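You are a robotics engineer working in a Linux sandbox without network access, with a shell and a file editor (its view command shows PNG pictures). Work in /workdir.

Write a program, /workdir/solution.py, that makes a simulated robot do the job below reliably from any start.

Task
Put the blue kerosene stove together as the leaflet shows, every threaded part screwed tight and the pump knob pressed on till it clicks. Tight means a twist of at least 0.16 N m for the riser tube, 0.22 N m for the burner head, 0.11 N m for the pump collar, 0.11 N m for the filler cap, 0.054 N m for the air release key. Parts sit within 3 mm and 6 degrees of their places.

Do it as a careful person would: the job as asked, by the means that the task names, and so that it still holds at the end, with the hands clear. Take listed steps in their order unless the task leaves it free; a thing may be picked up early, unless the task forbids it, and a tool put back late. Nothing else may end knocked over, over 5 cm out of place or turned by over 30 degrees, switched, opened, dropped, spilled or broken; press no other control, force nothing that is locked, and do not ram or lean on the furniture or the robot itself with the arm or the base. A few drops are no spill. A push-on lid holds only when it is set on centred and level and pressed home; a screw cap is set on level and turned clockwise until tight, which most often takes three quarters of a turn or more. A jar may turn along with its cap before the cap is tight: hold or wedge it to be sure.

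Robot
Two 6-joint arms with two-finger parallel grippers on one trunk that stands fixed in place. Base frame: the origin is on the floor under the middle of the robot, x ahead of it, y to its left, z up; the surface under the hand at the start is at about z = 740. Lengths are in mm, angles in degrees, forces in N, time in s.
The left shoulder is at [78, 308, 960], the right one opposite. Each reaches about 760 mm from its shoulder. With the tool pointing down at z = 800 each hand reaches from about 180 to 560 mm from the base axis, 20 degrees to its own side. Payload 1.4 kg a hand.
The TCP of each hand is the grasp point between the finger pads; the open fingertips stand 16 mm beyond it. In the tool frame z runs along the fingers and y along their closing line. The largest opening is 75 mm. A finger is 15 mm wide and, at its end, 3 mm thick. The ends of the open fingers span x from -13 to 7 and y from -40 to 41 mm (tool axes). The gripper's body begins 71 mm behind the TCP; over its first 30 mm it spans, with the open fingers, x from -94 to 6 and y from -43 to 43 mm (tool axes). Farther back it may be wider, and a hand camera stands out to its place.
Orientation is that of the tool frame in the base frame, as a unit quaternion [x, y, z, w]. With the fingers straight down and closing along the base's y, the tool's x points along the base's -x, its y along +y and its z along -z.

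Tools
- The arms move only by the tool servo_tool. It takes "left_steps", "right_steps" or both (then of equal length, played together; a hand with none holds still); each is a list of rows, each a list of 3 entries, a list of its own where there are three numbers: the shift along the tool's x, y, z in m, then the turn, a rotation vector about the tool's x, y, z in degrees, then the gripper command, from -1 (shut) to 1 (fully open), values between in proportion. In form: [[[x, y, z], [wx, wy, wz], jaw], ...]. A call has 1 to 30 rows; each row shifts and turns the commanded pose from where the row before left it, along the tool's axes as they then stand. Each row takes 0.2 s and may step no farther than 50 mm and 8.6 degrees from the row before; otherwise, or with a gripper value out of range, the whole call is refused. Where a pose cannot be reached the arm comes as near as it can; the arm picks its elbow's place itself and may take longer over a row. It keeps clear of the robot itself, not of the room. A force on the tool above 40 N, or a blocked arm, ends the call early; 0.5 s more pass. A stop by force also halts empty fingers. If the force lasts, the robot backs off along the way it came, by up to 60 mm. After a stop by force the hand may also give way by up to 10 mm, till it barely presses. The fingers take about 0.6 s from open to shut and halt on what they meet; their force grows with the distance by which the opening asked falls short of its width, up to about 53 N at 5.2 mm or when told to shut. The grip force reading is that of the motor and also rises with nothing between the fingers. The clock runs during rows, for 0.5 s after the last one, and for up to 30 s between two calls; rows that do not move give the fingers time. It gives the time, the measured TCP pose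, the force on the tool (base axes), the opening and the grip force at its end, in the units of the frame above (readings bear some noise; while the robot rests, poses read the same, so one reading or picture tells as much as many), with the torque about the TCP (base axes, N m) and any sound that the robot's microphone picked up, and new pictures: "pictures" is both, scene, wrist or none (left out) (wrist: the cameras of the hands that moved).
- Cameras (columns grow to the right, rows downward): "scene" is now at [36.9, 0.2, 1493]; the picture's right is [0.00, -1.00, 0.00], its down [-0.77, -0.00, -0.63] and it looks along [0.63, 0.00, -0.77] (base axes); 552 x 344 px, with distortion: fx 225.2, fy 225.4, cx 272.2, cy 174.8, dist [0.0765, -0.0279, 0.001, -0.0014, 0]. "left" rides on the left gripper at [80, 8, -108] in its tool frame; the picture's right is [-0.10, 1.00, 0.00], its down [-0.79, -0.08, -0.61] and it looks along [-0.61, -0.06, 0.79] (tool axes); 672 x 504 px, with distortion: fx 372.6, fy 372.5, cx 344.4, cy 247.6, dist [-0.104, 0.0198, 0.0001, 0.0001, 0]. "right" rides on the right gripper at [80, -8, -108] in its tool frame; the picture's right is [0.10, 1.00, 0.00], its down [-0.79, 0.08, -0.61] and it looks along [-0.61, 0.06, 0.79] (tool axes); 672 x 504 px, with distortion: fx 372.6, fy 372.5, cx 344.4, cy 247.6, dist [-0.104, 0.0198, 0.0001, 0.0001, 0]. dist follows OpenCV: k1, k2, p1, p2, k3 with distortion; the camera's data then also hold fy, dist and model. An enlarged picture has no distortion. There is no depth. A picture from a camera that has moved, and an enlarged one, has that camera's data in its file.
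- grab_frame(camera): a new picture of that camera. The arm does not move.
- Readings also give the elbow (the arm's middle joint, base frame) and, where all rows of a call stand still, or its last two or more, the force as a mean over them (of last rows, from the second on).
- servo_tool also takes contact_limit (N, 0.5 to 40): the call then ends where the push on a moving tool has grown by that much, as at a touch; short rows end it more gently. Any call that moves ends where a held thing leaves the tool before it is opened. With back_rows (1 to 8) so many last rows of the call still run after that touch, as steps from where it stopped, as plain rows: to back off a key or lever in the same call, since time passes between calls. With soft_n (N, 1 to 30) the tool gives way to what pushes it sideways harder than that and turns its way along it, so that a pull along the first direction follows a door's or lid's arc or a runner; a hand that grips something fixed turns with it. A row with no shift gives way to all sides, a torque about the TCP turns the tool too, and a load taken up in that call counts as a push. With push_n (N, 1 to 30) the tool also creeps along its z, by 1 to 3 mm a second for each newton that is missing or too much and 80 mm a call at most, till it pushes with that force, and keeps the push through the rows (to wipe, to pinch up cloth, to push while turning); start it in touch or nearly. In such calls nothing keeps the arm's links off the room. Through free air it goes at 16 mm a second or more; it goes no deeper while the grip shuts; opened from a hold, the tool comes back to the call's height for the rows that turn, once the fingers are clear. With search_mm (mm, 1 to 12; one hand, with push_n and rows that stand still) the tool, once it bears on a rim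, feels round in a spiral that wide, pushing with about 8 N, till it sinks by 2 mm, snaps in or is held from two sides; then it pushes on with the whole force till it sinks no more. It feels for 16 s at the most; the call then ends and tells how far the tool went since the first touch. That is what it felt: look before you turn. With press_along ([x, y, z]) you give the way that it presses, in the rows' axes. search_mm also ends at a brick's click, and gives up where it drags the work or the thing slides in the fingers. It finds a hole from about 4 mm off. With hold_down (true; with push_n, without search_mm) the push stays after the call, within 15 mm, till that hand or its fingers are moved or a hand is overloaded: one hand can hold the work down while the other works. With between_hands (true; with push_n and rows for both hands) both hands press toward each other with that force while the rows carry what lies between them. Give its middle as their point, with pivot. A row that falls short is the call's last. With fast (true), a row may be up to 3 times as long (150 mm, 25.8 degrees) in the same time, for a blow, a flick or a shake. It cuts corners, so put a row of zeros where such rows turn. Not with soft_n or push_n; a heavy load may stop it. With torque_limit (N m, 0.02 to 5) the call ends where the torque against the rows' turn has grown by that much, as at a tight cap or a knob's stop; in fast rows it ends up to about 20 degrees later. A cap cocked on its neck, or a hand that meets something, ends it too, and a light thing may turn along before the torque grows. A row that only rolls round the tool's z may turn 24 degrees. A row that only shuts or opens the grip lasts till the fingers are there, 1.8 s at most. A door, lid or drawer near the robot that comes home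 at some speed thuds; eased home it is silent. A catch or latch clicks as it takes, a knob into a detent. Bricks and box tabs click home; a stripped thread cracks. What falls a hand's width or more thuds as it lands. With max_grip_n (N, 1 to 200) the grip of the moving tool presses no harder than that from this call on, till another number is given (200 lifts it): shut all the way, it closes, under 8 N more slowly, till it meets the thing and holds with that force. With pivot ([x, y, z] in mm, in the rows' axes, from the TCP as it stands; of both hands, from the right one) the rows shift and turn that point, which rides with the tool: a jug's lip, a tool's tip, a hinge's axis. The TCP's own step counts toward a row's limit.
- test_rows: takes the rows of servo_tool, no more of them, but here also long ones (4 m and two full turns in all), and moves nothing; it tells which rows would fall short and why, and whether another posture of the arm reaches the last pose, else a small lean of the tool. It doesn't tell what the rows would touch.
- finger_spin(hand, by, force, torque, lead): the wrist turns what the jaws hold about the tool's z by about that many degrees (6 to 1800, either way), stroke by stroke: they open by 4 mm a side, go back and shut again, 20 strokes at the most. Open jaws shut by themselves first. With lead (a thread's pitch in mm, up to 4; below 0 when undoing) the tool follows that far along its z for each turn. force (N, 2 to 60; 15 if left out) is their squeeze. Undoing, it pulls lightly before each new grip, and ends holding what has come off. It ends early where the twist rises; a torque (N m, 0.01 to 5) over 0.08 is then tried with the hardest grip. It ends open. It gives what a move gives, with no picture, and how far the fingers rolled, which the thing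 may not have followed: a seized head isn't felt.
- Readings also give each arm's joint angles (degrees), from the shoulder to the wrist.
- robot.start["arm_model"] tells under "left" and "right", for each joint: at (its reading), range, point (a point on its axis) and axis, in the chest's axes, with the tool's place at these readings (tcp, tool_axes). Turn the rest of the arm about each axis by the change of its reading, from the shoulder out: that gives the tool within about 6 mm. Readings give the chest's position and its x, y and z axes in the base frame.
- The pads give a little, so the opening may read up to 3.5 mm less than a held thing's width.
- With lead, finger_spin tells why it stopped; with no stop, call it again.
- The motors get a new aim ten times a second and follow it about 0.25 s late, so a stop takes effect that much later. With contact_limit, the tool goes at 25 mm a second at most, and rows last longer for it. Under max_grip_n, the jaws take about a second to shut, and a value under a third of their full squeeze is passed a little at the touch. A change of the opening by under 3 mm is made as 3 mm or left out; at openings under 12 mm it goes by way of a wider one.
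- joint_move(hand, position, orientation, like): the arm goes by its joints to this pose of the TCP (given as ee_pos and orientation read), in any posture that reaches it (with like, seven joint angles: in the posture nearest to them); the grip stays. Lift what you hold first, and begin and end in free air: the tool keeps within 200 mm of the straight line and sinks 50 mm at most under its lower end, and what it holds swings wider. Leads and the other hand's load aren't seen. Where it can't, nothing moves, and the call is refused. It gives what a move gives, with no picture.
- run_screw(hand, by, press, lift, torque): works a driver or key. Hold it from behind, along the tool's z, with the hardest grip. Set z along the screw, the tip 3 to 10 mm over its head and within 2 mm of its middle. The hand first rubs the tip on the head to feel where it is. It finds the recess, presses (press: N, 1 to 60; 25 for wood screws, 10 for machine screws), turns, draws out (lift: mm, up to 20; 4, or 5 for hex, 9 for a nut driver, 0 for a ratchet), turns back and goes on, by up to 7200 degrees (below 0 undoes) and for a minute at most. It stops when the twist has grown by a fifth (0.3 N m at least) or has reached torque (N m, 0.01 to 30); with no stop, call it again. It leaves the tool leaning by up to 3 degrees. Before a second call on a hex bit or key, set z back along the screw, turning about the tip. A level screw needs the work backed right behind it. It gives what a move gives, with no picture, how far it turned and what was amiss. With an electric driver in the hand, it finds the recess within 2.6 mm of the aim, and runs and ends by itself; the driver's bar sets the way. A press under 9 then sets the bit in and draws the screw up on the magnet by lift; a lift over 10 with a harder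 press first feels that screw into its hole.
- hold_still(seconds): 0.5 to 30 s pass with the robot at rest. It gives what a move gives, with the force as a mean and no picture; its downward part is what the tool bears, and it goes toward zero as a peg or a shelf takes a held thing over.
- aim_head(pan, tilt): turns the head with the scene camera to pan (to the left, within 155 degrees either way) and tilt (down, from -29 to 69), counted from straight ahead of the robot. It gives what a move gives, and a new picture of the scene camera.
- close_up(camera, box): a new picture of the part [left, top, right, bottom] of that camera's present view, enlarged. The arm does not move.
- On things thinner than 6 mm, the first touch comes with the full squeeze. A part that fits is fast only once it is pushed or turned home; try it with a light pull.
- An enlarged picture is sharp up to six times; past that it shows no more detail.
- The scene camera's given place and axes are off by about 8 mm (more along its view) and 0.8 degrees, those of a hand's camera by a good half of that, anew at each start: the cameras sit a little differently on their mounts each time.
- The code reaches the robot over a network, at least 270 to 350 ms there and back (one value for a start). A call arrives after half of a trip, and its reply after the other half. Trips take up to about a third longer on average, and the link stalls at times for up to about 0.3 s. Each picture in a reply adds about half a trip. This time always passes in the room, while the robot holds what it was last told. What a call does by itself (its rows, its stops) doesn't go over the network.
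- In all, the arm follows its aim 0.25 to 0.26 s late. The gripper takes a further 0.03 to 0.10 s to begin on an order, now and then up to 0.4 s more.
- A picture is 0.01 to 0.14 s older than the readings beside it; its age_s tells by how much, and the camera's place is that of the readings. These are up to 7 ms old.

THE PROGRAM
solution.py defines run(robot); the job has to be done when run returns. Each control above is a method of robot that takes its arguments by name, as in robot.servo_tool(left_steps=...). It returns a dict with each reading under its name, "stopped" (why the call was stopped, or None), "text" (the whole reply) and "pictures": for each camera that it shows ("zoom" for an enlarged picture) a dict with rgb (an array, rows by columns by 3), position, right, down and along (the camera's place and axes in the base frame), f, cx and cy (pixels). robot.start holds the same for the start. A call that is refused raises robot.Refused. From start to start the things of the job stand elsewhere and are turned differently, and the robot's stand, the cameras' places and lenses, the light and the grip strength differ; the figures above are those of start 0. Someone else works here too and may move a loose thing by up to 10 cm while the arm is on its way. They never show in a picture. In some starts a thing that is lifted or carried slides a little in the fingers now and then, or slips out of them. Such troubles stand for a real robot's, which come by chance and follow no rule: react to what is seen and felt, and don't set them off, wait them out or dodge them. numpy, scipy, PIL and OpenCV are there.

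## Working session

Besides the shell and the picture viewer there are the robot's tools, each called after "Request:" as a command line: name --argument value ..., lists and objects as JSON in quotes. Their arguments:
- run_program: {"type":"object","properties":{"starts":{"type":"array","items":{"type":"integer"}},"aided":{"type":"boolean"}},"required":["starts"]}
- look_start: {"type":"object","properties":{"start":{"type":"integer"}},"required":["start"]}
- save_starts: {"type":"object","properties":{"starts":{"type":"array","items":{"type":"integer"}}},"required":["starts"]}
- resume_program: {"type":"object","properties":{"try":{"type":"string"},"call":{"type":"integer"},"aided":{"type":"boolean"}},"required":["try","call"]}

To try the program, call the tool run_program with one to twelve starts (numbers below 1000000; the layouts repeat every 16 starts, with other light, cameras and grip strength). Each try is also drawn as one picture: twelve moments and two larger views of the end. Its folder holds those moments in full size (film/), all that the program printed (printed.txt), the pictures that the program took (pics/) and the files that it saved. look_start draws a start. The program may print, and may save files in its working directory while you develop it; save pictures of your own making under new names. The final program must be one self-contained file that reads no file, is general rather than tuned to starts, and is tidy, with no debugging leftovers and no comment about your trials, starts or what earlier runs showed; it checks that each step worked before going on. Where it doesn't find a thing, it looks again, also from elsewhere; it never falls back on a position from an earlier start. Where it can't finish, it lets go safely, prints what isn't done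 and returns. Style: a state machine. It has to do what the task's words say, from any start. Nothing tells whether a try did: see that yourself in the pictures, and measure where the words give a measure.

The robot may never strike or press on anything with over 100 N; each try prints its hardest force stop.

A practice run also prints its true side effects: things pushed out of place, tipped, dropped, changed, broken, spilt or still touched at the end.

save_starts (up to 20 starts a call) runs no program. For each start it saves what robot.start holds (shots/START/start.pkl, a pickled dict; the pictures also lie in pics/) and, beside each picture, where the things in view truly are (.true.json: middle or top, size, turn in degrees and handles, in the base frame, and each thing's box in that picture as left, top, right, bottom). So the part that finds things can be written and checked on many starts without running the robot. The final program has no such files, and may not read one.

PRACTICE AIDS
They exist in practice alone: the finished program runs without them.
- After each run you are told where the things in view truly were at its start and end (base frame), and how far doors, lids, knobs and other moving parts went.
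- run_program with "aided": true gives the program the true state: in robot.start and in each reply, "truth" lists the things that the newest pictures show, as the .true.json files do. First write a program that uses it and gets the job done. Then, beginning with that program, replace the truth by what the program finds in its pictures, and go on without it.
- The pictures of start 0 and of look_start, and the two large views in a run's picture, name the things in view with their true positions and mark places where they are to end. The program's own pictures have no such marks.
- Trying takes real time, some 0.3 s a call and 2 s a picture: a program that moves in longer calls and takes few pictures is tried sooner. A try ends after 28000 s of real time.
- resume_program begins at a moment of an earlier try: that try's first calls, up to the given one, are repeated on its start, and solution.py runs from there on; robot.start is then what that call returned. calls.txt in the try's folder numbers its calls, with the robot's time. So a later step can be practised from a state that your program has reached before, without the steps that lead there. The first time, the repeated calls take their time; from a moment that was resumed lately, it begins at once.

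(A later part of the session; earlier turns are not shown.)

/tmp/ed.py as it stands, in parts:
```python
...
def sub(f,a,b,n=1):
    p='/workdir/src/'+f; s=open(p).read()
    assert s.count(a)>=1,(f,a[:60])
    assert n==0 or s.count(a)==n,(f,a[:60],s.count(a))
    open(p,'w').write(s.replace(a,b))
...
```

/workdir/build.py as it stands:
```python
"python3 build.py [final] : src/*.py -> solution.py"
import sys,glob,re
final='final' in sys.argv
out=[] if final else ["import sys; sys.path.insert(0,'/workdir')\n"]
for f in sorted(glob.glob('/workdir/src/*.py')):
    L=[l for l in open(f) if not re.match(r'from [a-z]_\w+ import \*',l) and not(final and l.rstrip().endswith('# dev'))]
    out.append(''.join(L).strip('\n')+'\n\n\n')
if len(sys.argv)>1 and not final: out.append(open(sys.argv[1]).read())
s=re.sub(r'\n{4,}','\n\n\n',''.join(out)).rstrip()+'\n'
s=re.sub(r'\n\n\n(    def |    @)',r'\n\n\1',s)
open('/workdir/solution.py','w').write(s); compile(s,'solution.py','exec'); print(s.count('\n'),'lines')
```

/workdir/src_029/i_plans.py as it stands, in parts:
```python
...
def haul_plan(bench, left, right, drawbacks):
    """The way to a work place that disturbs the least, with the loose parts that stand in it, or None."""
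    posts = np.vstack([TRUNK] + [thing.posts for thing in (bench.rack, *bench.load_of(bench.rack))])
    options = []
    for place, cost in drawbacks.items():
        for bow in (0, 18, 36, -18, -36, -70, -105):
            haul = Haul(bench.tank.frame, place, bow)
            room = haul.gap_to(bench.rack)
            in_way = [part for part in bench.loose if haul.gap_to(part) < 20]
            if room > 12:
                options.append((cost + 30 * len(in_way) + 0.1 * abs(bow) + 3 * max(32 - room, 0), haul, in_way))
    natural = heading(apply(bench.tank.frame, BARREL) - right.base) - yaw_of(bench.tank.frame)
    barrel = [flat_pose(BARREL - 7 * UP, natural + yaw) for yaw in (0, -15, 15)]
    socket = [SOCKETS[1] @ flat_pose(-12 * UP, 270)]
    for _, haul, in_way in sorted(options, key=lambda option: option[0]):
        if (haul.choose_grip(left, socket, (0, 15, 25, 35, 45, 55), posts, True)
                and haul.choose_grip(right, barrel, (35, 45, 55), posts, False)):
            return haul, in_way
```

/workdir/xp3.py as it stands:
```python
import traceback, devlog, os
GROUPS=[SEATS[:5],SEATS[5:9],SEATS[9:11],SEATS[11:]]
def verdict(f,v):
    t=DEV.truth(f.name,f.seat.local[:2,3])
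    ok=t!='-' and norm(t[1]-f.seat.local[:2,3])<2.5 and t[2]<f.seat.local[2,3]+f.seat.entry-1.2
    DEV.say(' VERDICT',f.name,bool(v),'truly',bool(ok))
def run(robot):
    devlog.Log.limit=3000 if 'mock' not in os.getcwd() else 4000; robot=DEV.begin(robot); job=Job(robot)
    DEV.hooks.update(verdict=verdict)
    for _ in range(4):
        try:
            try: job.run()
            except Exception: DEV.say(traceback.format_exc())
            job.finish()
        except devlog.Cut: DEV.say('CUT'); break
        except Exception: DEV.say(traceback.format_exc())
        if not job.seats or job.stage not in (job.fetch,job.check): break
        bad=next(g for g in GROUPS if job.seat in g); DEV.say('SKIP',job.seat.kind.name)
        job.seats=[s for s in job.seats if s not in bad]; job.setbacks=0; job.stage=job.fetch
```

Request:
run_program --starts '[10,12]' --aided true

```text
start 10: the program ran to its end; ended at 256 s after 127 calls; force stops 0; side effects: none; picture: runs/033_start10/film.png
truly, at the start (base frame, mm): stove tank middle [645.0, 35.0, 801.0], turned -87.0 degrees; priming cup middle [427.0, -234.0, 746.0], turned -108.0 degrees; inner burner cap middle [530.0, -185.0, 749.0], turned -73.0 degrees; outer burner cap middle [629.0, -230.0, 754.0], turned -99.0 degrees; stove leg middle [390.0, 421.0, 827.0], turned -167.0 degrees; stove leg middle [401.0, 372.0, 827.0], turned -167.0 degrees; stove leg middle [412.0, 324.0, 827.0], turned -167.0 degrees; pot ring middle [618.0, 333.0, 750.0], turned -111.0 degrees; pump plunger middle [409.0, 272.0, 800.0], turned -77.0 degrees; riser tube middle [471.0, -167.0, 769.0], turned -127.0 degrees; burner head middle [489.0, -317.0, 763.0], turned -97.0 degrees; pump collar middle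 [561.0, -267.0, 747.0], turned -66.0 degrees; pump knob middle [559.0, -349.0, 751.0], turned -54.0 degrees; filler cap middle [385.0, 504.0, 752.0], turned -72.0 degrees; air release key middle [431.0, -345.0, 751.0], turned -105.0 degrees; stove leg rack middle [404.0, 347.0, 759.0], turned -77.0 degrees
truly, at the end (base frame, mm): stove tank middle [356.0, -16.0, 801.0], turned -85.0 degrees; priming cup middle [427.0, -234.0, 746.0], turned -108.0 degrees; inner burner cap middle [530.0, -185.0, 749.0], turned -73.0 degrees; outer burner cap middle [629.0, -230.0, 754.0], turned -99.0 degrees; stove leg middle [390.0, 421.0, 827.0], turned -167.0 degrees; stove leg middle [401.0, 372.0, 827.0], turned -167.0 degrees; stove leg middle [412.0, 324.0, 827.0], turned -167.0 degrees; pot ring middle [618.0, 333.0, 750.0], turned -111.0 degrees; pump plunger middle [409.0, 272.0, 800.0], turned -77.0 degrees; riser tube middle [471.0, -167.0, 769.0], turned -127.0 degrees; burner head middle [489.0, -317.0, 763.0], turned -97.0 degrees; pump collar middle [561.0, -267.0, 747.0], turned -66.0 degrees; pump knob middle [559.0, -349.0, 751.0], turned -54.0 degrees; filler cap middle [385.0, 504.0, 752.0], turned -72.0 degrees; air release key middle [431.0, -345.0, 751.0], turned -105.0 degrees; stove leg rack middle [404.0, 347.0, 759.0], turned -77.0 degrees
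Not done: riser tube, priming cup, burner head, inner burner cap, outer burner cap, leg, leg, leg, pot ring, filler cap, air release key, pump plunger, pump collar, pump knob

start 12: the program ran to its end; ended at 147 s after 76 calls; force stops 0; side effects: none; picture: runs/033_start12/film.png
truly, at the start (base frame, mm): stove tank middle [609.0, 54.0, 801.0], turned -93.0 degrees; priming cup middle [447.0, -178.0, 746.0], turned -95.0 degrees; inner burner cap middle [534.0, -149.0, 749.0], turned -57.0 degrees; outer burner cap middle [563.0, -246.0, 754.0], turned -53.0 degrees; stove leg middle [400.0, 423.0, 827.0], turned -160.0 degrees; stove leg middle [417.0, 376.0, 827.0], turned -160.0 degrees; stove leg middle [435.0, 329.0, 827.0], turned -160.0 degrees; pot ring middle [650.0, 347.0, 750.0], turned -72.0 degrees; pump plunger middle [438.0, 277.0, 800.0], turned -70.0 degrees; riser tube middle [604.0, -174.0, 769.0], turned -66.0 degrees; burner head middle [368.0, -241.0, 763.0], turned -70.0 degrees; pump collar middle [478.0, -298.0, 747.0], turned -75.0 degrees; pump knob middle [661.0, -190.0, 751.0], turned -116.0 degrees; filler cap middle [495.0, 520.0, 752.0], turned -58.0 degrees; air release key middle [571.0, -325.0, 751.0], turned -76.0 degrees; stove leg rack middle [424.0, 351.0, 759.0], turned -70.0 degrees
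truly, at the end (base frame, mm): stove tank middle [350.0, -20.0, 801.0], turned -88.0 degrees; priming cup middle [447.0, -178.0, 746.0], turned -95.0 degrees; inner burner cap middle [534.0, -149.0, 749.0], turned -57.0 degrees; outer burner cap middle [563.0, -246.0, 754.0], turned -53.0 degrees; stove leg middle [400.0, 423.0, 827.0], turned -160.0 degrees; stove leg middle [417.0, 376.0, 827.0], turned -160.0 degrees; stove leg middle [435.0, 329.0, 827.0], turned -160.0 degrees; pot ring middle [650.0, 347.0, 750.0], turned -72.0 degrees; pump plunger middle [438.0, 277.0, 800.0], turned -70.0 degrees; riser tube middle [604.0, -174.0, 769.0], turned -66.0 degrees; burner head middle [368.0, -241.0, 763.0], turned -70.0 degrees; pump collar middle [478.0, -298.0, 747.0], turned -75.0 degrees; pump knob middle [661.0, -190.0, 751.0], turned -116.0 degrees; filler cap middle [495.0, 520.0, 752.0], turned -58.0 degrees; air release key middle [571.0, -325.0, 751.0], turned -76.0 degrees; stove leg rack middle [424.0, 351.0, 759.0], turned -70.0 degrees
Not done: riser tube, priming cup, burner head, inner burner cap, outer burner cap, leg, leg, leg, pot ring, filler cap, air release key, pump plunger, pump collar, pump knob
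```

```bash
cd /workdir && for d in runs/033_*; do echo $d $(grep -E "tank grips" $d/dev.txt | cut -d' ' -f4-) $(grep " drag " $d/dev.txt | sed -E 's/.* ([0-9]+)\)$/\1/' | tr '\n' ' '); done;  python3 build.py xp3.py; rm -rf src_034; cp -r src src_034
```

```text
runs/033_start10 tank grips (20.1 21.4) tank grips (20.2 21.6) 0 3 3 4 8 8 8 8 8 8 8 8 8 8 8 8 8 8 8 8 8 8 8 8 0 4 5 7 7 7 8 8 8 8 8 8 8 8 8 8 8
runs/033_start12 tank grips (19.8 21.6) 0 1 3 8 8 8 8 8 8 8 8 8 8 8 8 8 8
2957 lines
```

```bash
cd /workdir && grep -E "drag" runs/033_start12/dev.txt | cut -c1-150 | head -12; ls runs/033_start12/film | head -20
```

```text
71s c39 p23 drag .04 ([-.25 .03 1.4] [-.31 -.13 5.4]) ([.00 .00 2.0] [-.00 .00 2.0]) (T [611.4 122.3] -92.0 0)
73s c40 p23 drag .11 ([-2.0 .09 2.8] [-3.0 -.99 6.9]) ([-9.2 -.08 .46] [-9.8 -.86 -.51]) (T [596.8 124.3] -89.0 1)
74s c41 p23 drag .16 ([-3.3 .11 3.7] [-9.6 -3.2 10.6]) ([-8.4 -.02 -1.2] [-21.7 -2.6 -2.6]) (T [575.6 121.3] -88.0 3)
76s c42 p23 drag .24 ([-3.2 .38 3.3] [-11.5 -3.5 12.2]) ([-1.4 2.8 -2.4] [-14.8 1.1 -4.6]) (T [555.6 120.3] -88.0 8)
78s c43 p23 drag .32 ([-3.3 .77 2.3] [-11.6 -3.0 12.2]) ([-6.3 4.7 -7.2] [-13.8 3.5 -10.3]) (T [532.4 120.2] -87.0 8)
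79s c44 p23 drag .40 ([-2.8 1.2 .81] [-11.8 -2.4 12.1]) ([-4.0 4.8 -6.9] [-12.7 3.2 -10.0]) (T [510.4 120.2] -87.0 8)
81s c45 p23 drag .48 ([-2.7 1.4 -.47] [-11.8 -2.1 12.1]) ([-5.4 3.5 -6.5] [-13.1 1.7 -10.0]) (T [487.4 117.2] -87.0 8)
82s c46 p23 drag .56 ([-2.3 1.6 -2.0] [-11.8 -1.9 12.5]) ([-4.6 2.5 -6.1] [-13.9 .38 -9.7]) (T [466.4 113.2] -87.0 8)
84s c47 p23 drag .63 ([-2.3 1.5 -2.0] [-11.8 -2.0 13.4]) ([-5.9 .73 -5.7] [-14.4 -1.6 -9.1]) (T [443.4 107.2] -87.0 8)
86s c48 p23 drag .71 ([-1.8 1.2 -2.0] [-11.8 -2.3 14.0]) ([-4.8 .10 -6.1] [-14.3 -3.0 -9.1]) (T [421.4 97.2] -87.0 8)
87s c49 p23 drag .79 ([-1.4 .91 -2.0] [-11.7 -2.5 14.0]) ([-4.9 .37 -5.8] [-13.8 -2.8 -8.5]) (T [399.6 84.3] -88.0 8)
89s c50 p23 drag .88 ([-1.3 .59 -2.0] [-11.7 -2.5 14.0]) ([-6.3 .44 -5.6] [-13.1 -1.9 -8.1]) (T [375.6 70.3] -88.0 8)
00_0s.png
01_14s.png
02_28s.png
03_42s.png
04_56s.png
05_69s.png
06_81s.png
07_94s.png
08_106s.png
09_119s.png
10_135s.png
11_147s.png
```

View /workdir/runs/033_start12/film.png

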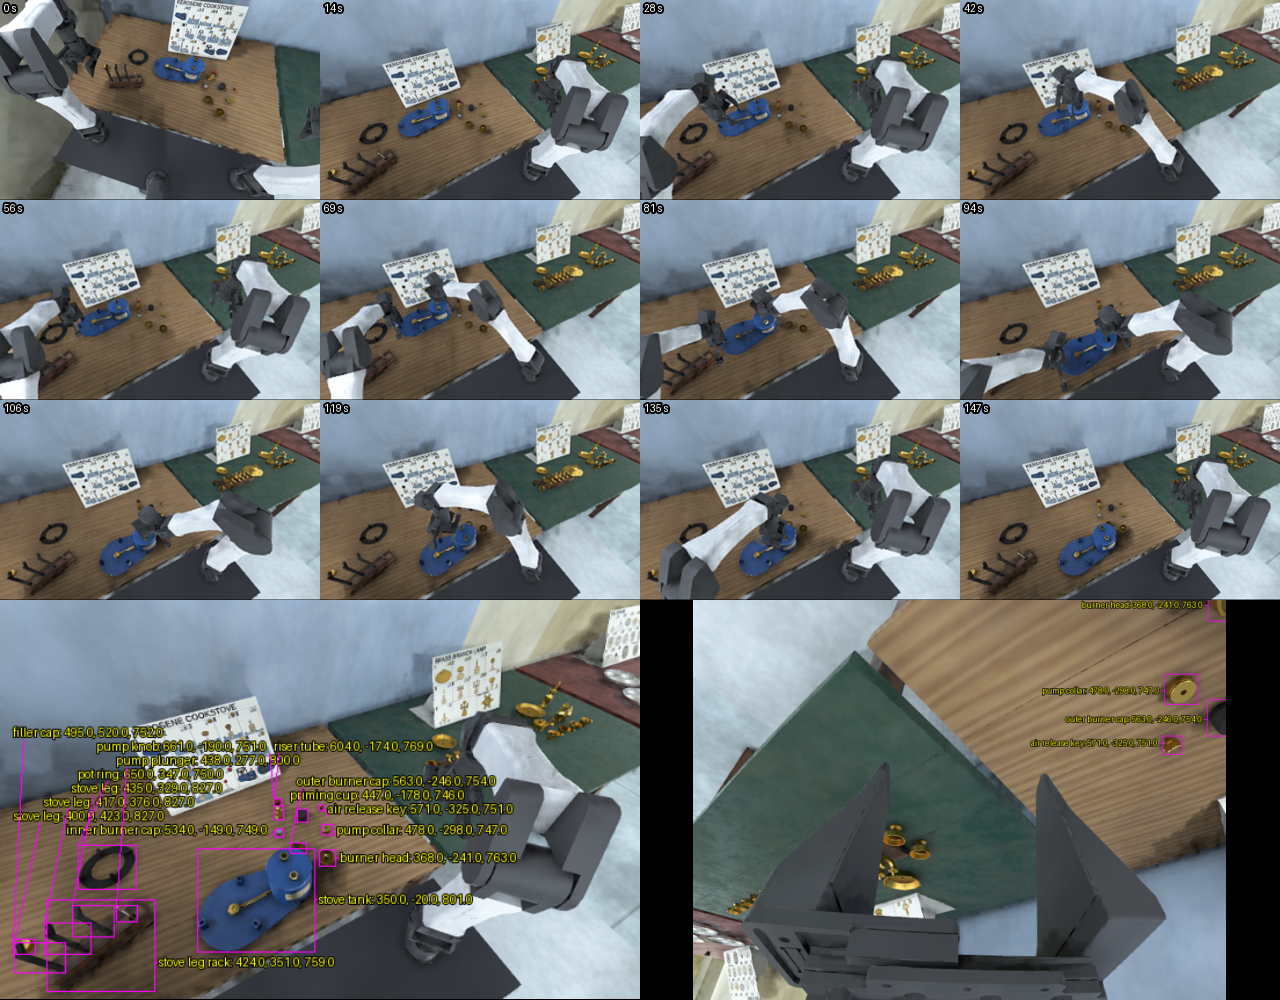

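```bash
cd /workdir && ls && grep -n "choose_grip" src/*.py && grep -n "def haul_plan" -A60 src/i_plans.py
```

```text
__pycache__
an1.py
an2.py
an3.py
an4.py
an5.py
bias.py
build.py
calls.py
col1.py
devlog.py
devtap.py
dv.py
dv2.py
ed.py
exp.py
exp2.py
far.py
fin.py
fit2.py
fit_finger.py
fit_part.py
fit_tank.py
fuzz.py
fz0.txt
fz1.txt
ih.py
ih2.py
ih3.py
ih4.py
ih5.py
ih6.py
inh.py
ins.sh
j0.py
jl.py
kn.py
leg3.py
leg4.py
lg.sh
lib0.py
m0.txt
m13.txt
mock.py
mont.py
mover.py
ov.py
pa.py
pf0.txt
pf1.txt
pics
planfuzz.py
r0.txt
r1.txt
ral.py
reach.py
refit.py
replay.py
rg.py
rod.py
rollf.py
rollg.py
rollh.py
rp.py
runs
shots
shv.py
sl2.py
slips.py
solution.py
src
src_017
src_018
src_021
src_022
src_023
src_024
src_025
src_026
src_029
src_034
start0
t1.py
t13.py
t2.py
t_a.py
tankmv.py
th.py
tl.py
tp.py
tr.py
trk.py
ts1.py
tw.py
tw2.py
unused.py
v
why.py
xp1.py
xp2.py
xp3.py
xp4.py
xp_haul.py
yawt.py
yawt2.py
src/i_plans.py:285:    def choose_grip(self, hand, holds, pitches, posts, righting):
src/i_plans.py:321:        if (haul.choose_grip(left, socket, (0, 15, 25, 35, 45, 55), posts, not skew)
src/i_plans.py:322:                and haul.choose_grip(right, barrel, (35, 45, 55, 60, 65, 69), posts, False)):
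302:def haul_plan(bench, left, right, drawbacks):
303-    """The way to a work place that disturbs the least, with the loose parts that stand in it, or None.
304-
305-    The right hand holds the pump's barrel, the left one a leg's socket: askew if the rack is too near, and then
306-    without righting itself, which would tip the tank.
307-    """
308-    posts = np.vstack([TRUNK] + [thing.posts for thing in (bench.rack, *bench.load_of(bench.rack))])
309-    options = []
310-    for place, cost in drawbacks.items():
311-        for bow in (0, 18, 36, -18, -36, -70, -105):
312-            haul = Haul(bench.tank.frame, place, bow)
313-            room = haul.gap_to(bench.rack)
314-            in_way = [part for part in bench.loose if haul.gap_to(part) < 20]
315-            bother = cost + 30 * len(in_way) + 0.1 * abs(bow) + 3 * max(32 - room, 0)
316-            options += [(bother + 12 * skew, haul, in_way, skew) for skew in (0, 8, 16) if room > 12]
317-    natural = heading(apply(bench.tank.frame, BARREL) - right.base) - yaw_of(bench.tank.frame)
318-    barrel = [flat_pose(BARREL - 7 * UP, natural + yaw) for yaw in (0, -15, 15)]
319-    for _, haul, in_way, skew in sorted(options, key=lambda option: option[0]):
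320-        socket = [SOCKETS[1] @ flat_pose(-12 * UP, 270 + skew)]
321-        if (haul.choose_grip(left, socket, (0, 15, 25, 35, 45, 55), posts, not skew)
322-                and haul.choose_grip(right, barrel, (35, 45, 55, 60, 65, 69), posts, False)):
323-            haul.widths = {left: 16.7 + 0.15 * skew, right: 22}
324-            return haul, in_way
```

```bash
cd /workdir && python3 - <<'E'
from ed import *
sub('i_plans.py','''    The right hand holds the pump's barrel, the left one a leg's socket: askew if the rack is too near, and then
    without righting itself, which would tip the tank.
''','''    The left hand holds a leg's socket, a little askew if the rack is too near; the right one holds the pump's barrel.
''',1)
sub('i_plans.py',"posts, not skew)","posts, True)",1)
E
sed -n 225,330p src/i_plans.py; cat build.py; wc -l src/*.py
```

```text
    return [nudged(grasp.grip, part * np.r_[slide, 0, angle, 0], PINCH) for part in np.linspace(0, 1, int(abs(angle) / 5) + 2)]


def raising_plan(hands, part, seat):
    """For a long part that lies: a grasp, a pose to stand it in, and the swing to a grip fit for its seat; or None."""
    for hand in nearest_first(hands, part.place) if part.kind.angle and seat.kind in LONG_KINDS else ():
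        spots = free_spots(hand, Thing(seat.kind, part.frame))[:120:6]
        by_head = [grasp for grasp in grasps(hand, part, TURNING_PITCHES) if apply(inverse(grasp.grip), PINCH)[2] > 80]
        for grasp, pitch in product(by_head, PITCHES):
            grips = swing(grasp, pitch)
            for spot in spots if seatings(hand, part, seat, grips[-1], grasp.width) else ():
                for goal in landings(grasp, spot, np.eye(4)):
                    if all(hand.reaches(goal @ inverse(grip), 2) for grip in grips):
                        return grasp, goal, grips


def rake_plan(hand, part):
    """Tool poses for a stroke of the shut fingers that draws a far part nearer, from behind it or on its top; or None."""
    outward, depth = unit((part.place - hand.base) * (1, 1, 0)), min(10, part.kind.height - 4)
    posts, outline = hand.bench.posts([part]), hand.outline(0)
    for beyond, pitch, roll in product(np.arange(part.kind.radius + 12, -5, -2), (40, 50, 56, 62, 66, 69), (0, 90, -90)):
        tip = part.place + beyond * outward + (part.kind.height - depth) * UP
        hook = pose(tip, tool_axes(heading(outward), pitch, roll)) @ pose(-15.5 * UP)
        stroke = [shifted(hook, -back * outward + height * UP) for back, height in ((0, depth + 20), (0, 0), (45, 0), (90, 0))]
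        if all(hand.reaches(tool) and hand.gap(tool, outline, posts) > -4 for tool in stroke):
            return stroke


WORK_PLACES = [(322, 40, -90), (324, 28, -90), (324, 50, -90), (326, 38, -98), (332, 16, -96), (347, 18, -80)]
BASE_POSTS = TANK.posts[:4]


def drawback(place, hand, seat):
    """What speaks against a work place: that the hand could not bring a leg to this seat there, or only just."""
    bench, tank, cost = hand.bench, hand.bench.tank, 8 * WORK_PLACES.index(place)
    bench.tank = Thing(TANK, standing(place))
    for slack, penalty in ((5, 100), (1, 200)):
        cost += penalty * (not any(grasp_for_seat([hand], part, seat, [slack]) for part in bench.load_of(bench.rack)))
    bench.tank = tank
    return cost


class Haul:
    """A way for the tank to a work place, bowed to the side by bow."""

    def __init__(self, start, place, bow):
        self.start, self.place, self.bow = start @ pose(TANK.middle), place, bow
        self.twist = twist_between(self.start, standing(place) @ pose(TANK.middle))
        self.length = norm(self.twist[:3]) + abs(bow) + 2 * abs(self.twist[5])
        self.frames = [self.at(part) for part in np.linspace(0, 1, 9)]
        self.swept = np.vstack([np.c_[apply(frame, BASE_POSTS[:, :3]), BASE_POSTS[:, 3]] for frame in self.frames])
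        self.grips, self.righting, self.widths = {}, {}, {}

    def at(self, part):
        aside = vec(0, self.bow * math.sin(math.pi * part), 0)
        return shifted(nudged(self.start, self.twist * part), aside) @ pose(-TANK.middle)

    def gap_to(self, thing):
        return gap_between(np.c_[self.swept[:, :2], np.full(len(self.swept), TABLE), self.swept[:, 3]], thing.posts)

    def choose_grip(self, hand, holds, pitches, posts, righting):
        """The most upright grip that the hand can keep all the way; righting, it ends upright."""
        outline = hand.outline(45)
        for pitch in pitches:
            for hold in holds:
                local = hold @ pose(rotation=tool_axes(0, pitch)) @ pose(-PINCH)
                self.grips[hand], self.righting[hand] = local, pitch * righting
                tools = [self.tool(hand, local, part) for part in np.linspace(0, 1, 9)]
                tools.append(tools[0] @ pose(-45 * UP))
                if all(hand.reaches(tool, 2) and hand.gap(tool, outline, posts) > 16 for tool in tools):
                    return True
        return False

    def tool(self, hand, grip, part):
        return self.at(part) @ grip @ nudged(np.eye(4), vec(0, 0, 0, 0, part * self.righting[hand], 0), PINCH)


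def haul_plan(bench, left, right, drawbacks):
    """The way to a work place that disturbs the least, with the loose parts that stand in it, or None.

    The left hand holds a leg's socket, a little askew if the rack is too near; the right one holds the pump's barrel.
    """
    posts = np.vstack([TRUNK] + [thing.posts for thing in (bench.rack, *bench.load_of(bench.rack))])
    options = []
    for place, cost in drawbacks.items():
        for bow in (0, 18, 36, -18, -36, -70, -105):
            haul = Haul(bench.tank.frame, place, bow)
            room = haul.gap_to(bench.rack)
            in_way = [part for part in bench.loose if haul.gap_to(part) < 20]
            bother = cost + 30 * len(in_way) + 0.1 * abs(bow) + 3 * max(32 - room, 0)
            options += [(bother + 12 * skew, haul, in_way, skew) for skew in (0, 8, 16) if room > 12]
    natural = heading(apply(bench.tank.frame, BARREL) - right.base) - yaw_of(bench.tank.frame)
    barrel = [flat_pose(BARREL - 7 * UP, natural + yaw) for yaw in (0, -15, 15)]
    for _, haul, in_way, skew in sorted(options, key=lambda option: option[0]):
        socket = [SOCKETS[1] @ flat_pose(-12 * UP, 270 + skew)]
        if (haul.choose_grip(left, socket, (0, 15, 25, 35, 45, 55), posts, True)
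                and haul.choose_grip(right, barrel, (35, 45, 55, 60, 65, 69), posts, False)):
            haul.widths = {left: 16.7 + 0.15 * skew, right: 22}
            return haul, in_way
"python3 build.py [final] : src/*.py -> solution.py"
import sys,glob,re
final='final' in sys.argv
out=[] if final else ["import sys; sys.path.insert(0,'/workdir')\n"]
for f in sorted(glob.glob('/workdir/src/*.py')):
    L=[l for l in open(f) if not re.match(r'from [a-z]_\w+ import \*',l) and not(final and l.rstrip().endswith('# dev'))]
    out.append(''.join(L).strip('\n')+'\n\n\n')
if len(sys.argv)>1 and not final: out.append(open(sys.argv[1]).read())
s=re.sub(r'\n{4,}','\n\n\n',''.join(out)).rstrip()+'\n'
s=re.sub(r'\n\n\n(    def |    @)',r'\n\n\1',s)
open('/workdir/solution.py','w').write(s); compile(s,'solution.py','exec'); print(s.count('\n'),'lines')
    98 src/a_geom.py
   326 src/b_vision.py
   260 src/c_models.py
   147 src/c_search.py
    58 src/d_chain.py
   184 src/e_arm.py
    51 src/f_belief.py
   226 src/g_bench.py
   251 src/h_hand.py
   323 src/i_plans.py
   193 src/j_skills.py
   415 src/k_fitting.py
   413 src/l_job.py
  2945 total
```

```bash
cd /workdir && cat src/k_fitting.py
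```

```text
from j_skills import *


# ---------------------------------------------------------------------------
# Fitting a held part to the stove
# ---------------------------------------------------------------------------

SEARCH_PATTERN = [(0, 0), (0, 1.3), (0, -1.3), (0, 0), (-1.2, 2.4), (-1.2, -2.4), (1.2, 0)]
SIGHT_BIAS = 1.1
THREAD_PITCH, THREAD_LENGTH = 1.0, 3.5
SPARE_TURNS = 1100
# Twists at the wrist (N m), the joint's friction included: the most that a free part takes, what ends the long strokes,
# what proves a part tight if it lasts, and what proves it at once.
FREE_TWIST, STROKE_TWIST, STEP_TWIST, SURE_TWIST = 0.19, 0.3, 0.4, 0.72
COLLAR_DEPTH, ROD_PLAY = 12.0, 9.0


class Fitting:
    """The work of one hand on one part at its seat; goal is where the part has to go, as last measured.

    A part is set down tipped and a little short of its mate, so that its low edge dips in; a shove then takes it
    to where that edge catches, and there it is stood upright.
    """

    def __init__(self, grasp, seat, engaged=None, turned=0.0):
        self.hand, self.part, self.width, self.seat = grasp.hand, grasp.thing, grasp.width, seat
        self.bench, self.name = self.hand.bench, seat.kind.name
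        self.grip = self.taken = self.part.local
        options = (seatings(self.hand, self.part, seat, self.grip, self.width, slack) for slack in (1, -1, -3))
        goals = next(filter(None, options), None)
        if not goals:
            raise Trouble(f'the seat of the {self.name} is out of reach')
        self.goal = goals[len(goals) // 2 if seat.threaded else 0]
        step = seat.kind.period or 15
        span = min(15 * (len(goals) - 1), 210) // step * step
        first = -15 * (len(goals) // 2 - (len(goals) - 1 - span // 15) // 2)
        if engaged is not None:
            first += wrap(yaw_of(engaged) - yaw_of(self.goal))
            self.goal = flat_pose(engaged[:3, 3], yaw_of(engaged))
        self.sweep, self.lag = (first, first + span), 0 * UP
        self.turned, self.reached = turned, 0.0
        self.secure = not seat.threaded and seat.kind is not KNOB
        self.choose_tip()

    def choose_tip(self):
        """Settle which edge of the part is the low one, and by how much it is tipped."""
        hand, seat = self.hand, self.seat
        inward = heading(hand.base - self.goal[:3, 3])
        if seat.kind is LEG:
            inward -= wrap(inward - yaw_of(self.goal) - 45, 90)
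        posts, outline = self.bench.posts([self.part]), hand.outline(self.width)
        for self.tip, side in ((seat.tip, 0), (seat.tip, 180), (0.6 * seat.tip, 0), (0.6 * seat.tip, 180), (0, 0)):
            self.low = toward(inward + side)
            tools = [self.tool(seat.entry + height, tip=self.tip) for height in (-4, 0, HOVER)]
            if all(hand.reaches(tool, 1) for tool in tools) and hand.gap(tools[1], outline, posts) > 4:
                break
        self.way = self.low if seat.peg else -self.low
        DEV.say('tip', self.tip, side, self.low, hand.joints_for(tools[1]), self.sweep)  # dev

    def tool(self, height, turned=0.0, aside=0 * UP, tip=0.0):
        """The tool's pose with the part at a height above its seat."""
        frame = shifted(self.goal @ flat_pose(height * UP, -turned), aside)
        return nudged(frame, np.r_[0, 0, 0, tip * np.cross(UP, self.low)]) @ inverse(self.grip)

    @property
    def foot(self):
        return apply(self.hand.frame, self.grip[:3, 3])

    @property
    def offset(self):
        """Where the part's foot is, counted from its seat."""
        return self.foot - self.goal[:3, 3]

    @property
    def astray(self):
        return norm(self.offset[:2]) > (5 if self.seat.threaded and self.offset[2] < self.seat.entry else 6.5)

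    @property
    def over_seat(self):
        """Whether the part, let go where it is, may well come to rest on its mate."""
        offset = self.part.place - self.goal[:3, 3]
        return norm(offset[:2]) < 30 and (self.seat.kind is not PLUNGER or offset[2] < self.seat.entry - 4)

    @property
    def angle(self):
        """How far the hand has turned clockwise from the goal."""
        middle = sum(self.sweep) / 2
        return middle + wrap(yaw_of(self.goal) - yaw_of(self.hand.frame @ self.grip) - middle)

    @property
    def twist(self):
        """The torque that stands against the hand's clockwise turn."""
        return -self.hand.frame[:3, 2] @ self.hand.reply[self.hand.side + '_wrist_torque']

    def note(self, word):  # dev
        DEV.say(word, self.offset, lean_of(self.hand.frame @ self.grip), self.hand.width, DEV.truth(self.name, self.seat.local[:2, 3]))  # dev

    def hover_pose(self, height, tip):
        """Pegs wait beside their holes, against whose darkness their ends would not show."""
        across = unit(np.cross(UP, self.tool(height)[:3, 0]))
        places = [self.tool(height + HOVER, aside=side * 20 * self.seat.peg * across, tip=tip) for side in (1, -1, 0)]
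        outline, posts = self.hand.outline(self.width, self.part.kind, self.grip), self.bench.posts([self.part])
        return next((tool for tool in places if self.hand.reaches(tool) and self.hand.gap(tool, outline, posts) > 9),
                    places[-1])

    def rising(self, height):
        """The tool's pose straight above where it is, with the part no lower than height."""
        return shifted(self.hand.frame, max(height - self.offset[2], 0) * UP)

    def measure(self):
        """Find the part and the tank in the same pictures."""
        hand, tank = self.hand, self.bench.tank
        check_hold(hand, self.width)
        wide, near = hand.look(), hand.look(self.part.place + 5 * UP, 1.8 if self.part.kind.large else 2.2)
        if not hand.inspect([wide, near], self.taken):
            raise Trouble(f'the {self.name} does not show in the fingers')
        self.grip, yaw = self.part.local, yaw_of(self.goal) - yaw_of(tank.frame)
        seat = hand.locate_tank([wide, near]) @ flat_pose(self.seat.local[:3, 3], yaw)
        sight = unit((self.foot - apply(hand.frame @ inverse(wide.tool), wide.eye)) * (1, 1, 0))
        self.goal = shifted(seat, SIGHT_BIAS * (self.part.kind is not RING) * sight)
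        self.note('measured')  # dev

    def lift_for(self, joints, height):
        """The shoulder's turn that lifts the part by height."""
        return math.degrees(height / -joint_twists(self.hand.base, joints, self.foot)[0][1, 2])

    def poise(self, height, aside, tip):
        """Aim the part from above, so that the shoulder alone can set it down; returns the joints for that."""
        hand, target = self.hand, self.goal[:3, 3] + aside + height * UP
        joints, lifted = hand.joints_for(self.tool(height, 0, aside, tip)), self.rising(height + 10)
        above = joints - SHOULDER_ONLY * self.lift_for(joints, 10)
        hand.follow(hand.line(lifted, 6) + hand.line(hand.tool_for(above), 8, 3, lifted)[:-1] + [above])
        for tolerance in (0.12, 0.17, 0.22, 0.3):
            above = hand.fine_joints(self.grip[:3, 3], target)
            above[1] = above[1] - self.lift_for(above, 9) if self.offset[2] < height + 4.5 else hand.joints[1]
            hand.point_wrist(above)
            joints = hand.fine_joints(self.grip[:3, 3], target)
            DEV.say('  wrist', (joints - hand.joints)[3:5], self.offset[2] - height)  # dev
            if norm((joints - hand.joints) * WRIST_ONLY) < tolerance and self.offset[2] > height + 2:
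                break
        return joints

    def shove(self, way_to_go):
        """Urge the part along its way, harder and harder, till it catches; False if it slides on instead."""
        hand, start, wag = self.hand, self.offset, 0.2 * self.seat.push * np.cross(UP, self.way)
        rest, gone = hand.order - hand.way * hand.friction * WRIST_ONLY, 0.0
        for share in (0.4, 0.8, 1.25, 1.75, 2.3):
            force = share * self.seat.push
            if force > 4.5 or share > 2 and gone > way_to_go or force > 4 and gone > way_to_go + 2:
                break
            hand.urge(rest, [force * self.way + side * wag for side in (1, -1, 1, -1, 0)], self.grip[:3, 3])
            moved, before = self.offset - start, gone
            gone = moved @ self.way
            DEV.say('  shove', force, moved @ self.way, moved @ np.cross(UP, self.way), moved[2], DEV.truth(self.name, self.seat.local[:2, 3]))  # dev
            if moved[2] < -2.5 or gone > way_to_go + 8 or before > way_to_go and gone < before + 1.3:
                break
        return gone < way_to_go + 8

    def settle(self):
        """Take the shove off, and wag the part under a firm downward push so that it centres itself."""
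        hand, foot, wag = self.hand, self.grip[:3, 3], 0.4 * self.seat.push * np.cross(UP, self.way)
        rest = hand.joints + hand.sag + hand.friction * SHOULDER_ONLY + hand.load_for(hand.joints, -1.6 * self.seat.push * UP, foot)
        hand.urge(rest, [share * wag for share in (0, 1, -1, 0.6, -0.6, 0.3, 0)], foot)
        hand.way = 1.0 * SHOULDER_ONLY
        self.note(' settled')  # dev

    def work_down(self, upright, twists, bias=0 * UP):
        """Take the part through poses about an upright one, bearing down on it all the while, and let it sink."""
        frames = [nudged(upright, twist) for twist in twists] + [shifted(upright, -depth * UP) for depth in (0, 2, 4)]
        path = [self.hand.joints_for(frame @ inverse(self.grip), self.hand.play) for frame in frames]
        self.hand.bear(path, bias - 1.4 * self.seat.push * UP, self.grip[:3, 3])

    def stand_upright(self, foot):
        upright = flat_pose(foot, yaw_of(self.goal))
        twist = twist_between(upright, self.hand.frame @ self.grip)
        shares = np.linspace(1, 0, int(max(norm(twist[:3]) / 2.5, norm(twist[3:]) / 1.7)) + 2)[1:-1]
        self.work_down(upright, [share * twist for share in shares], 0.15 * self.seat.push * self.way)
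        self.note(' upright')  # dev

    def wobble(self):
        leans = [np.r_[0, 0, 0, 2.2 * toward(angle)] for angle in range(0, 450, 45)]
        self.work_down(flat_pose(self.foot, yaw_of(self.goal)), leans)
        self.note(' wobbled')  # dev

    def try_entry(self, height, aside, tip):
        """One try at getting the part into its mate; True if it has gone in.

        Above the entry the mate is the plunger's rod, which goes along with a shove and has to be brought back.
        A leg that lands early is pressed down too hard to be shoved.
        """
        seat, on_rod = self.seat, height > self.seat.entry
        self.hand.land(self.poise(height, aside - seat.run_up * bool(tip) * self.way, tip), seat.landing, self.grip[:3, 3])
        self.note(' landed')  # dev
        landed = self.offset[2]
        if seat.kind is LEG and landed > height + 0.5:
            self.goal = shifted(self.goal, min(landed - height + 2.5, 6) * UP)
            return False
        if landed > height - (5.5 if tip else 2.5):
            if not tip or not self.shove(seat.run_up + ROD_PLAY * on_rod):
                return False
            self.settle()
        if seat.threaded and not on_rod:
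            thread = seat.turns / 360 * THREAD_PITCH
            deepest, inside = thread - 6.5, max(landed - max(0.45 * (height - thread), 2.6), 0.3 * height + 0.7 * thread - 1.2)
        else:
            deepest, inside = -10, height - min(0.55 * height, 7.5 if height > 20 else 5.5)
        self.stand_upright(self.foot - on_rod * self.offset * (1, 1, 0))
        if self.offset[2] > inside and not self.astray:
            self.wobble()
        entered = deepest < self.offset[2] < inside and (norm(self.offset[:2]) < ROD_PLAY + 2 if on_rod else not self.astray)
        DEV.hook('verdict', self, entered)  # dev
        return entered and (seat.kind is not KNOB or self.press_home())

    def enter(self, height, tip):
        """Find the way in at the height where the part meets its mate."""
        for count, (along, across) in enumerate(SEARCH_PATTERN):
            if count == 3:
                self.hand.go(self.rising(height + 12), step=6)
                self.hand.go(self.hover_pose(height + 12 * (height > self.seat.entry), tip), step=10)
                self.measure()
            check_hold(self.hand, self.width)
            DEV.say('try', count)  # dev
            if self.try_entry(height, along * self.way + across * np.cross(UP, self.way), tip):
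                self.goal = shifted(self.goal, self.offset * (1, 1, 0))
                return
        self.hand.go(self.rising(self.seat.clear + HOVER), step=8)
        raise Trouble(f'the {self.name} does not go in')

    def slide_down(self, end, enough, force):
        """Lower the part along its mate; it has to get below enough."""
        start = self.offset[2]
        for height in np.linspace(start, end, int(max(start - end, 0) / 14) + 2)[1:]:
            self.hand.press(self.hand.line(self.tool(height), 3.5, 2), force)
            self.note(f' lower {height:.0f} {force}')  # dev
            if self.offset[2] > max(height + 3, enough - 2):
                self.wobble()
            if self.offset[2] > height + 6:
                break
        if self.offset[2] > enough or norm(self.offset[:2]) > (11 if self.seat.kind in LONG_KINDS else 6.5):
            self.hand.go(self.rising(self.seat.clear + HOVER), step=8)
            raise Trouble(f'the {self.name} does not slide down')

    def centre(self, height, tolerance):
        """Hold the part over its seat at a height, by small moves of the shoulder and the wrist."""
        hand = self.hand
        for _ in range(4):
            level = abs(height - self.offset[2]) < 2
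            if level and norm(self.offset[:2]) < tolerance:
                break
            joints = hand.fine_joints(self.grip[:3, 3], self.goal[:3, 3] + (self.offset[2] if level else height) * UP)
            joints[1] = hand.joints[1] if level else joints[1]
            hand.point_wrist(joints)
            self.note(f' trim {height}')  # dev

    def lay_ring(self):
        """Lower the ring between the legs' tips. Nothing centres it there, so it is measured again on the way."""
        self.hand.go(self.tool(16), step=6)
        self.centre(14, 2.0)
        self.measure()
        self.centre(9, 1.2)
        self.centre(4, 0.6)

    def insert(self):
        """Bring the part from the air into its mate: to its seat, or to the start of its thread."""
        seat = self.seat
        self.hand.travel(self.hover_pose(seat.clear, self.tip))
        self.measure()
        DEV.hook('trials', self)  # dev
        if seat.kind is RING:
            return self.lay_ring()
        if seat.kind is COLLAR:
            self.enter(seat.clear - COLLAR_DEPTH, self.tip)
            self.slide_down(seat.entry + 12, seat.entry + 18, 0)
            self.measure()
        self.enter(seat.entry, self.tip)
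        if not seat.threaded and seat.kind is not KNOB:
            self.slide_down(0, seat.drop, 1.5)

    def press_home(self):
        """Press down, harder and harder, till the part snaps in."""
        hand = self.hand
        joints, rest, hand.sounds = hand.joints, hand.order, ''
        for force in range(6, 43, 6):
            going = hand.send(hand.rows([rest + hand.load_for(joints, (less - force) * UP) for less in (4.5, 3, 1.5, 0)]))
            self.note(f' press {force:.0f} {hand.reply[hand.side + "_wrist_force"]}')  # dev
            self.secure = 'snap' in hand.sounds or 'click' in hand.sounds
            if self.secure or not going or norm(self.offset[:2]) > 7 + 0.2 * force:
                break
        hand.send(hand.rows(np.linspace(hand.order, hand.joints + hand.sag, 6)[1:]))
        self.note(' eased')  # dev
        return self.secure

    def arc(self, height, start, end, lag=0 * UP):
        """Joints for a turn about the part, slowing down at its end so that the arm does not swing past."""
        steps = np.r_[0, np.ones(int(abs(end - start) / 21)), 0.6, 0.3, 0.1]
        angles = start + (end - start) * np.cumsum(steps) / steps.sum()
        return [self.hand.joints_for(self.tool(height, angle) @ pose(-lag)) for angle in angles]

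    @property
    def forced_apart(self):
        """Whether the fingers stand wider than the flats that they held."""
        return self.hand.width > self.width + 1.2

    def regrip(self, height, squeeze):
        """Open the hand, take it back as far as its sweep and the part's flats allow, and shut it."""
        hand, step = self.hand, self.part.kind.period or 1
        self.reached -= max((self.reached - self.sweep[0] + 1) // step, 0) * step
        back = hand.orders(self.arc(height, self.angle, self.reached, self.lag)[1:])
        rows = hand.rows([hand.joints + hand.sag]) + hand.rows([hand.order], min(2 * self.part.kind.radius + 16, OPEN))
        rows += hand.rows(back + back[-1:], fast=True) + hand.rows([hand.order], 0)
        if not hand.send(rows, fast=True, max_grip_n=squeeze) or hand.width < max(self.width - 4.5, 2):
            raise Trouble(f'the fingers have lost the {self.name}')

    def count_turn(self, start, least):
        self.turned += max(self.reached - start, least)
        self.hand_over(self.hand.frame @ self.grip)

    def stroke(self, height, most):
        """Turn the part on with a light grip, a new one if the sweep is used up; False if the arm was stopped."""
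        hand = self.hand
        again = self.reached > max(self.sweep[1] - 20, self.sweep[0] + self.part.kind.period - 1)
        if again:
            self.regrip(height, self.seat.squeeze)
        if self.forced_apart and self.part.kind is KEY:
            raise Trouble(f'the fingers sit askew on the {self.name}')
        start, self.reached = self.reached, min(self.sweep[1], self.reached + most)
        forth = self.arc(height, start, self.reached)
        orders = [order + hand.load_for(order, -UP) for order in hand.orders(forth[1:], forth[0])]
        going = hand.send(hand.rows(orders, fast=True), fast=True, max_grip_n=self.seat.squeeze)
        self.reached = self.reached if going else self.angle
        self.count_turn(start, 10)
        self.note(f' stroke {self.turned:.0f} h {height:.1f} tw {self.twist:.2f} lag {self.lag.round(1)}')  # dev
        if going and again and self.twist < STROKE_TWIST and not self.forced_apart:
            miss = twist_between(np.eye(4), inverse(self.tool(height, self.reached)) @ hand.frame)[:3]
            self.lag = np.clip(self.lag + 0.6 * miss * (1, 0, 1), -5, 5)
        return going

    def stands_twist(self, height):
        """Turn the part on in short steps with the hardest grip; True once it stands far more twist than it needs."""
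        hand, resisted = self.hand, 0
        self.regrip(height, 200)
        for count in range(30):
            start, late = self.angle, self.turned - self.seat.turns
            goal = self.tool(height, start + (7 if late < 80 else 14))
            going = hand.send(hand.rows(hand.orders([hand.joints_for(goal)]) * 2))
            self.reached = self.angle
            self.count_turn(start, 3)
            self.note(f' twist {self.twist:.2f} at {self.turned:.0f}')  # dev
            resisted = max(resisted + (1 if self.twist > STEP_TWIST else -1), 0)
            if going and (self.twist > SURE_TWIST or resisted >= 5):
                return True
            if not going or self.reached > self.sweep[1] - 14 + 24 * bool(resisted) or count and late < -40 and not resisted:
                break
        return False

    def screw(self):
        """Turn the part down its thread, in long strokes till it is nearly home and then in short ones.

        The key's wing forces the fingers apart once it is tight; they must not slide past its corners.
        """
        def sunk():
            return min(self.turned / 360 * THREAD_PITCH, THREAD_LENGTH)
        top, free = self.offset[2] + sunk(), not self.turned
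        self.hand_over(self.part.frame)
        while not self.secure:
            left = self.seat.turns - 10 - self.turned
            if left < -SPARE_TURNS:
                raise Trouble(f'the {self.name} does not get tight')
            if self.seat.kind is KEY:
                self.secure = self.stroke(top - sunk(), 62) and self.forced_apart and self.twist > FREE_TWIST and left < 200
            elif free and left > 15:
                free = self.stroke(top - sunk(), left) and self.twist < STROKE_TWIST and not self.forced_apart
            else:
                self.secure, free = self.stands_twist(top - sunk()), True

    def hand_over(self, frame):
        """Count the part as a piece of the stove, in its seat and turned like frame."""
        tank = self.bench.tank
        self.part.local, self.part.carrier = flat_pose(self.seat.local[:3, 3], yaw_of(frame) - yaw_of(tank.frame)), tank

    def release(self):
        hand, part = self.hand, self.part
        self.hand_over(part.frame)
        room = 9 if part.kind is INNER_CAP else 14
        hand.let_go(max(self.width, 2 * part.kind.radius * self.seat.threaded) + room)
        withdraw(hand, 45)
        hand.send(hand.rows([hand.order] * 2, OPEN), max_grip_n=200)


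def stove_views(hand, part):
    """A wide and a close view of a part on the stove, placed in the tank's frame by the tank that they show."""
    views = [hand.look(), hand.look(part.middle, 1.5 if part.kind.large else 2.2)]
    tank = hand.bench.sight_tank(views)
    for view in views if tank else ():
        view.frame = inverse(tank.frame) @ view.frame
        view.gripper = [(shapes, inverse(tank.frame) @ frame) for shapes, frame in view.gripper]
    return views if tank else []


def seen_on_stove(bench, part, views):
    """The part's pose in the tank's frame as these views show it, or None."""
    if not views:
        return None
    kind, fits = part.kind, []
    others = [(shapes, inverse(bench.tank.frame) @ frame) for shapes, frame in bench.bodies([part])]
    yaws = {RISER: (20, -20), KEY: (30, -30, 60, -60, 90)}.get(kind, ())
    lean = 0.7 if kind is LEG else 2
    for height, yaw in [(0, 0)] + [(0, yaw) for yaw in yaws] + [(8, 0)]:
        guess = part.local @ flat_pose(height * UP, yaw)
        fits.append(fit_body(views, kind.shapes, guess, [1, 1, 3, lean, lean, 12], 6, 0, others))
        DEV.say('SITS', kind.name, len(views), twist_between(part.local, fits[-1].frame), fits[-1].support, fits[-1].count, DEV.truth(kind.name, part.local[:2, 3]))  # dev
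        if fits[-1].support > 0.75:
            break
    fit = max(fits, key=lambda fit: fit.support + 0.1 * (fit is fits[0]))
    return fit.frame if fit.support > 0.55 else None
```

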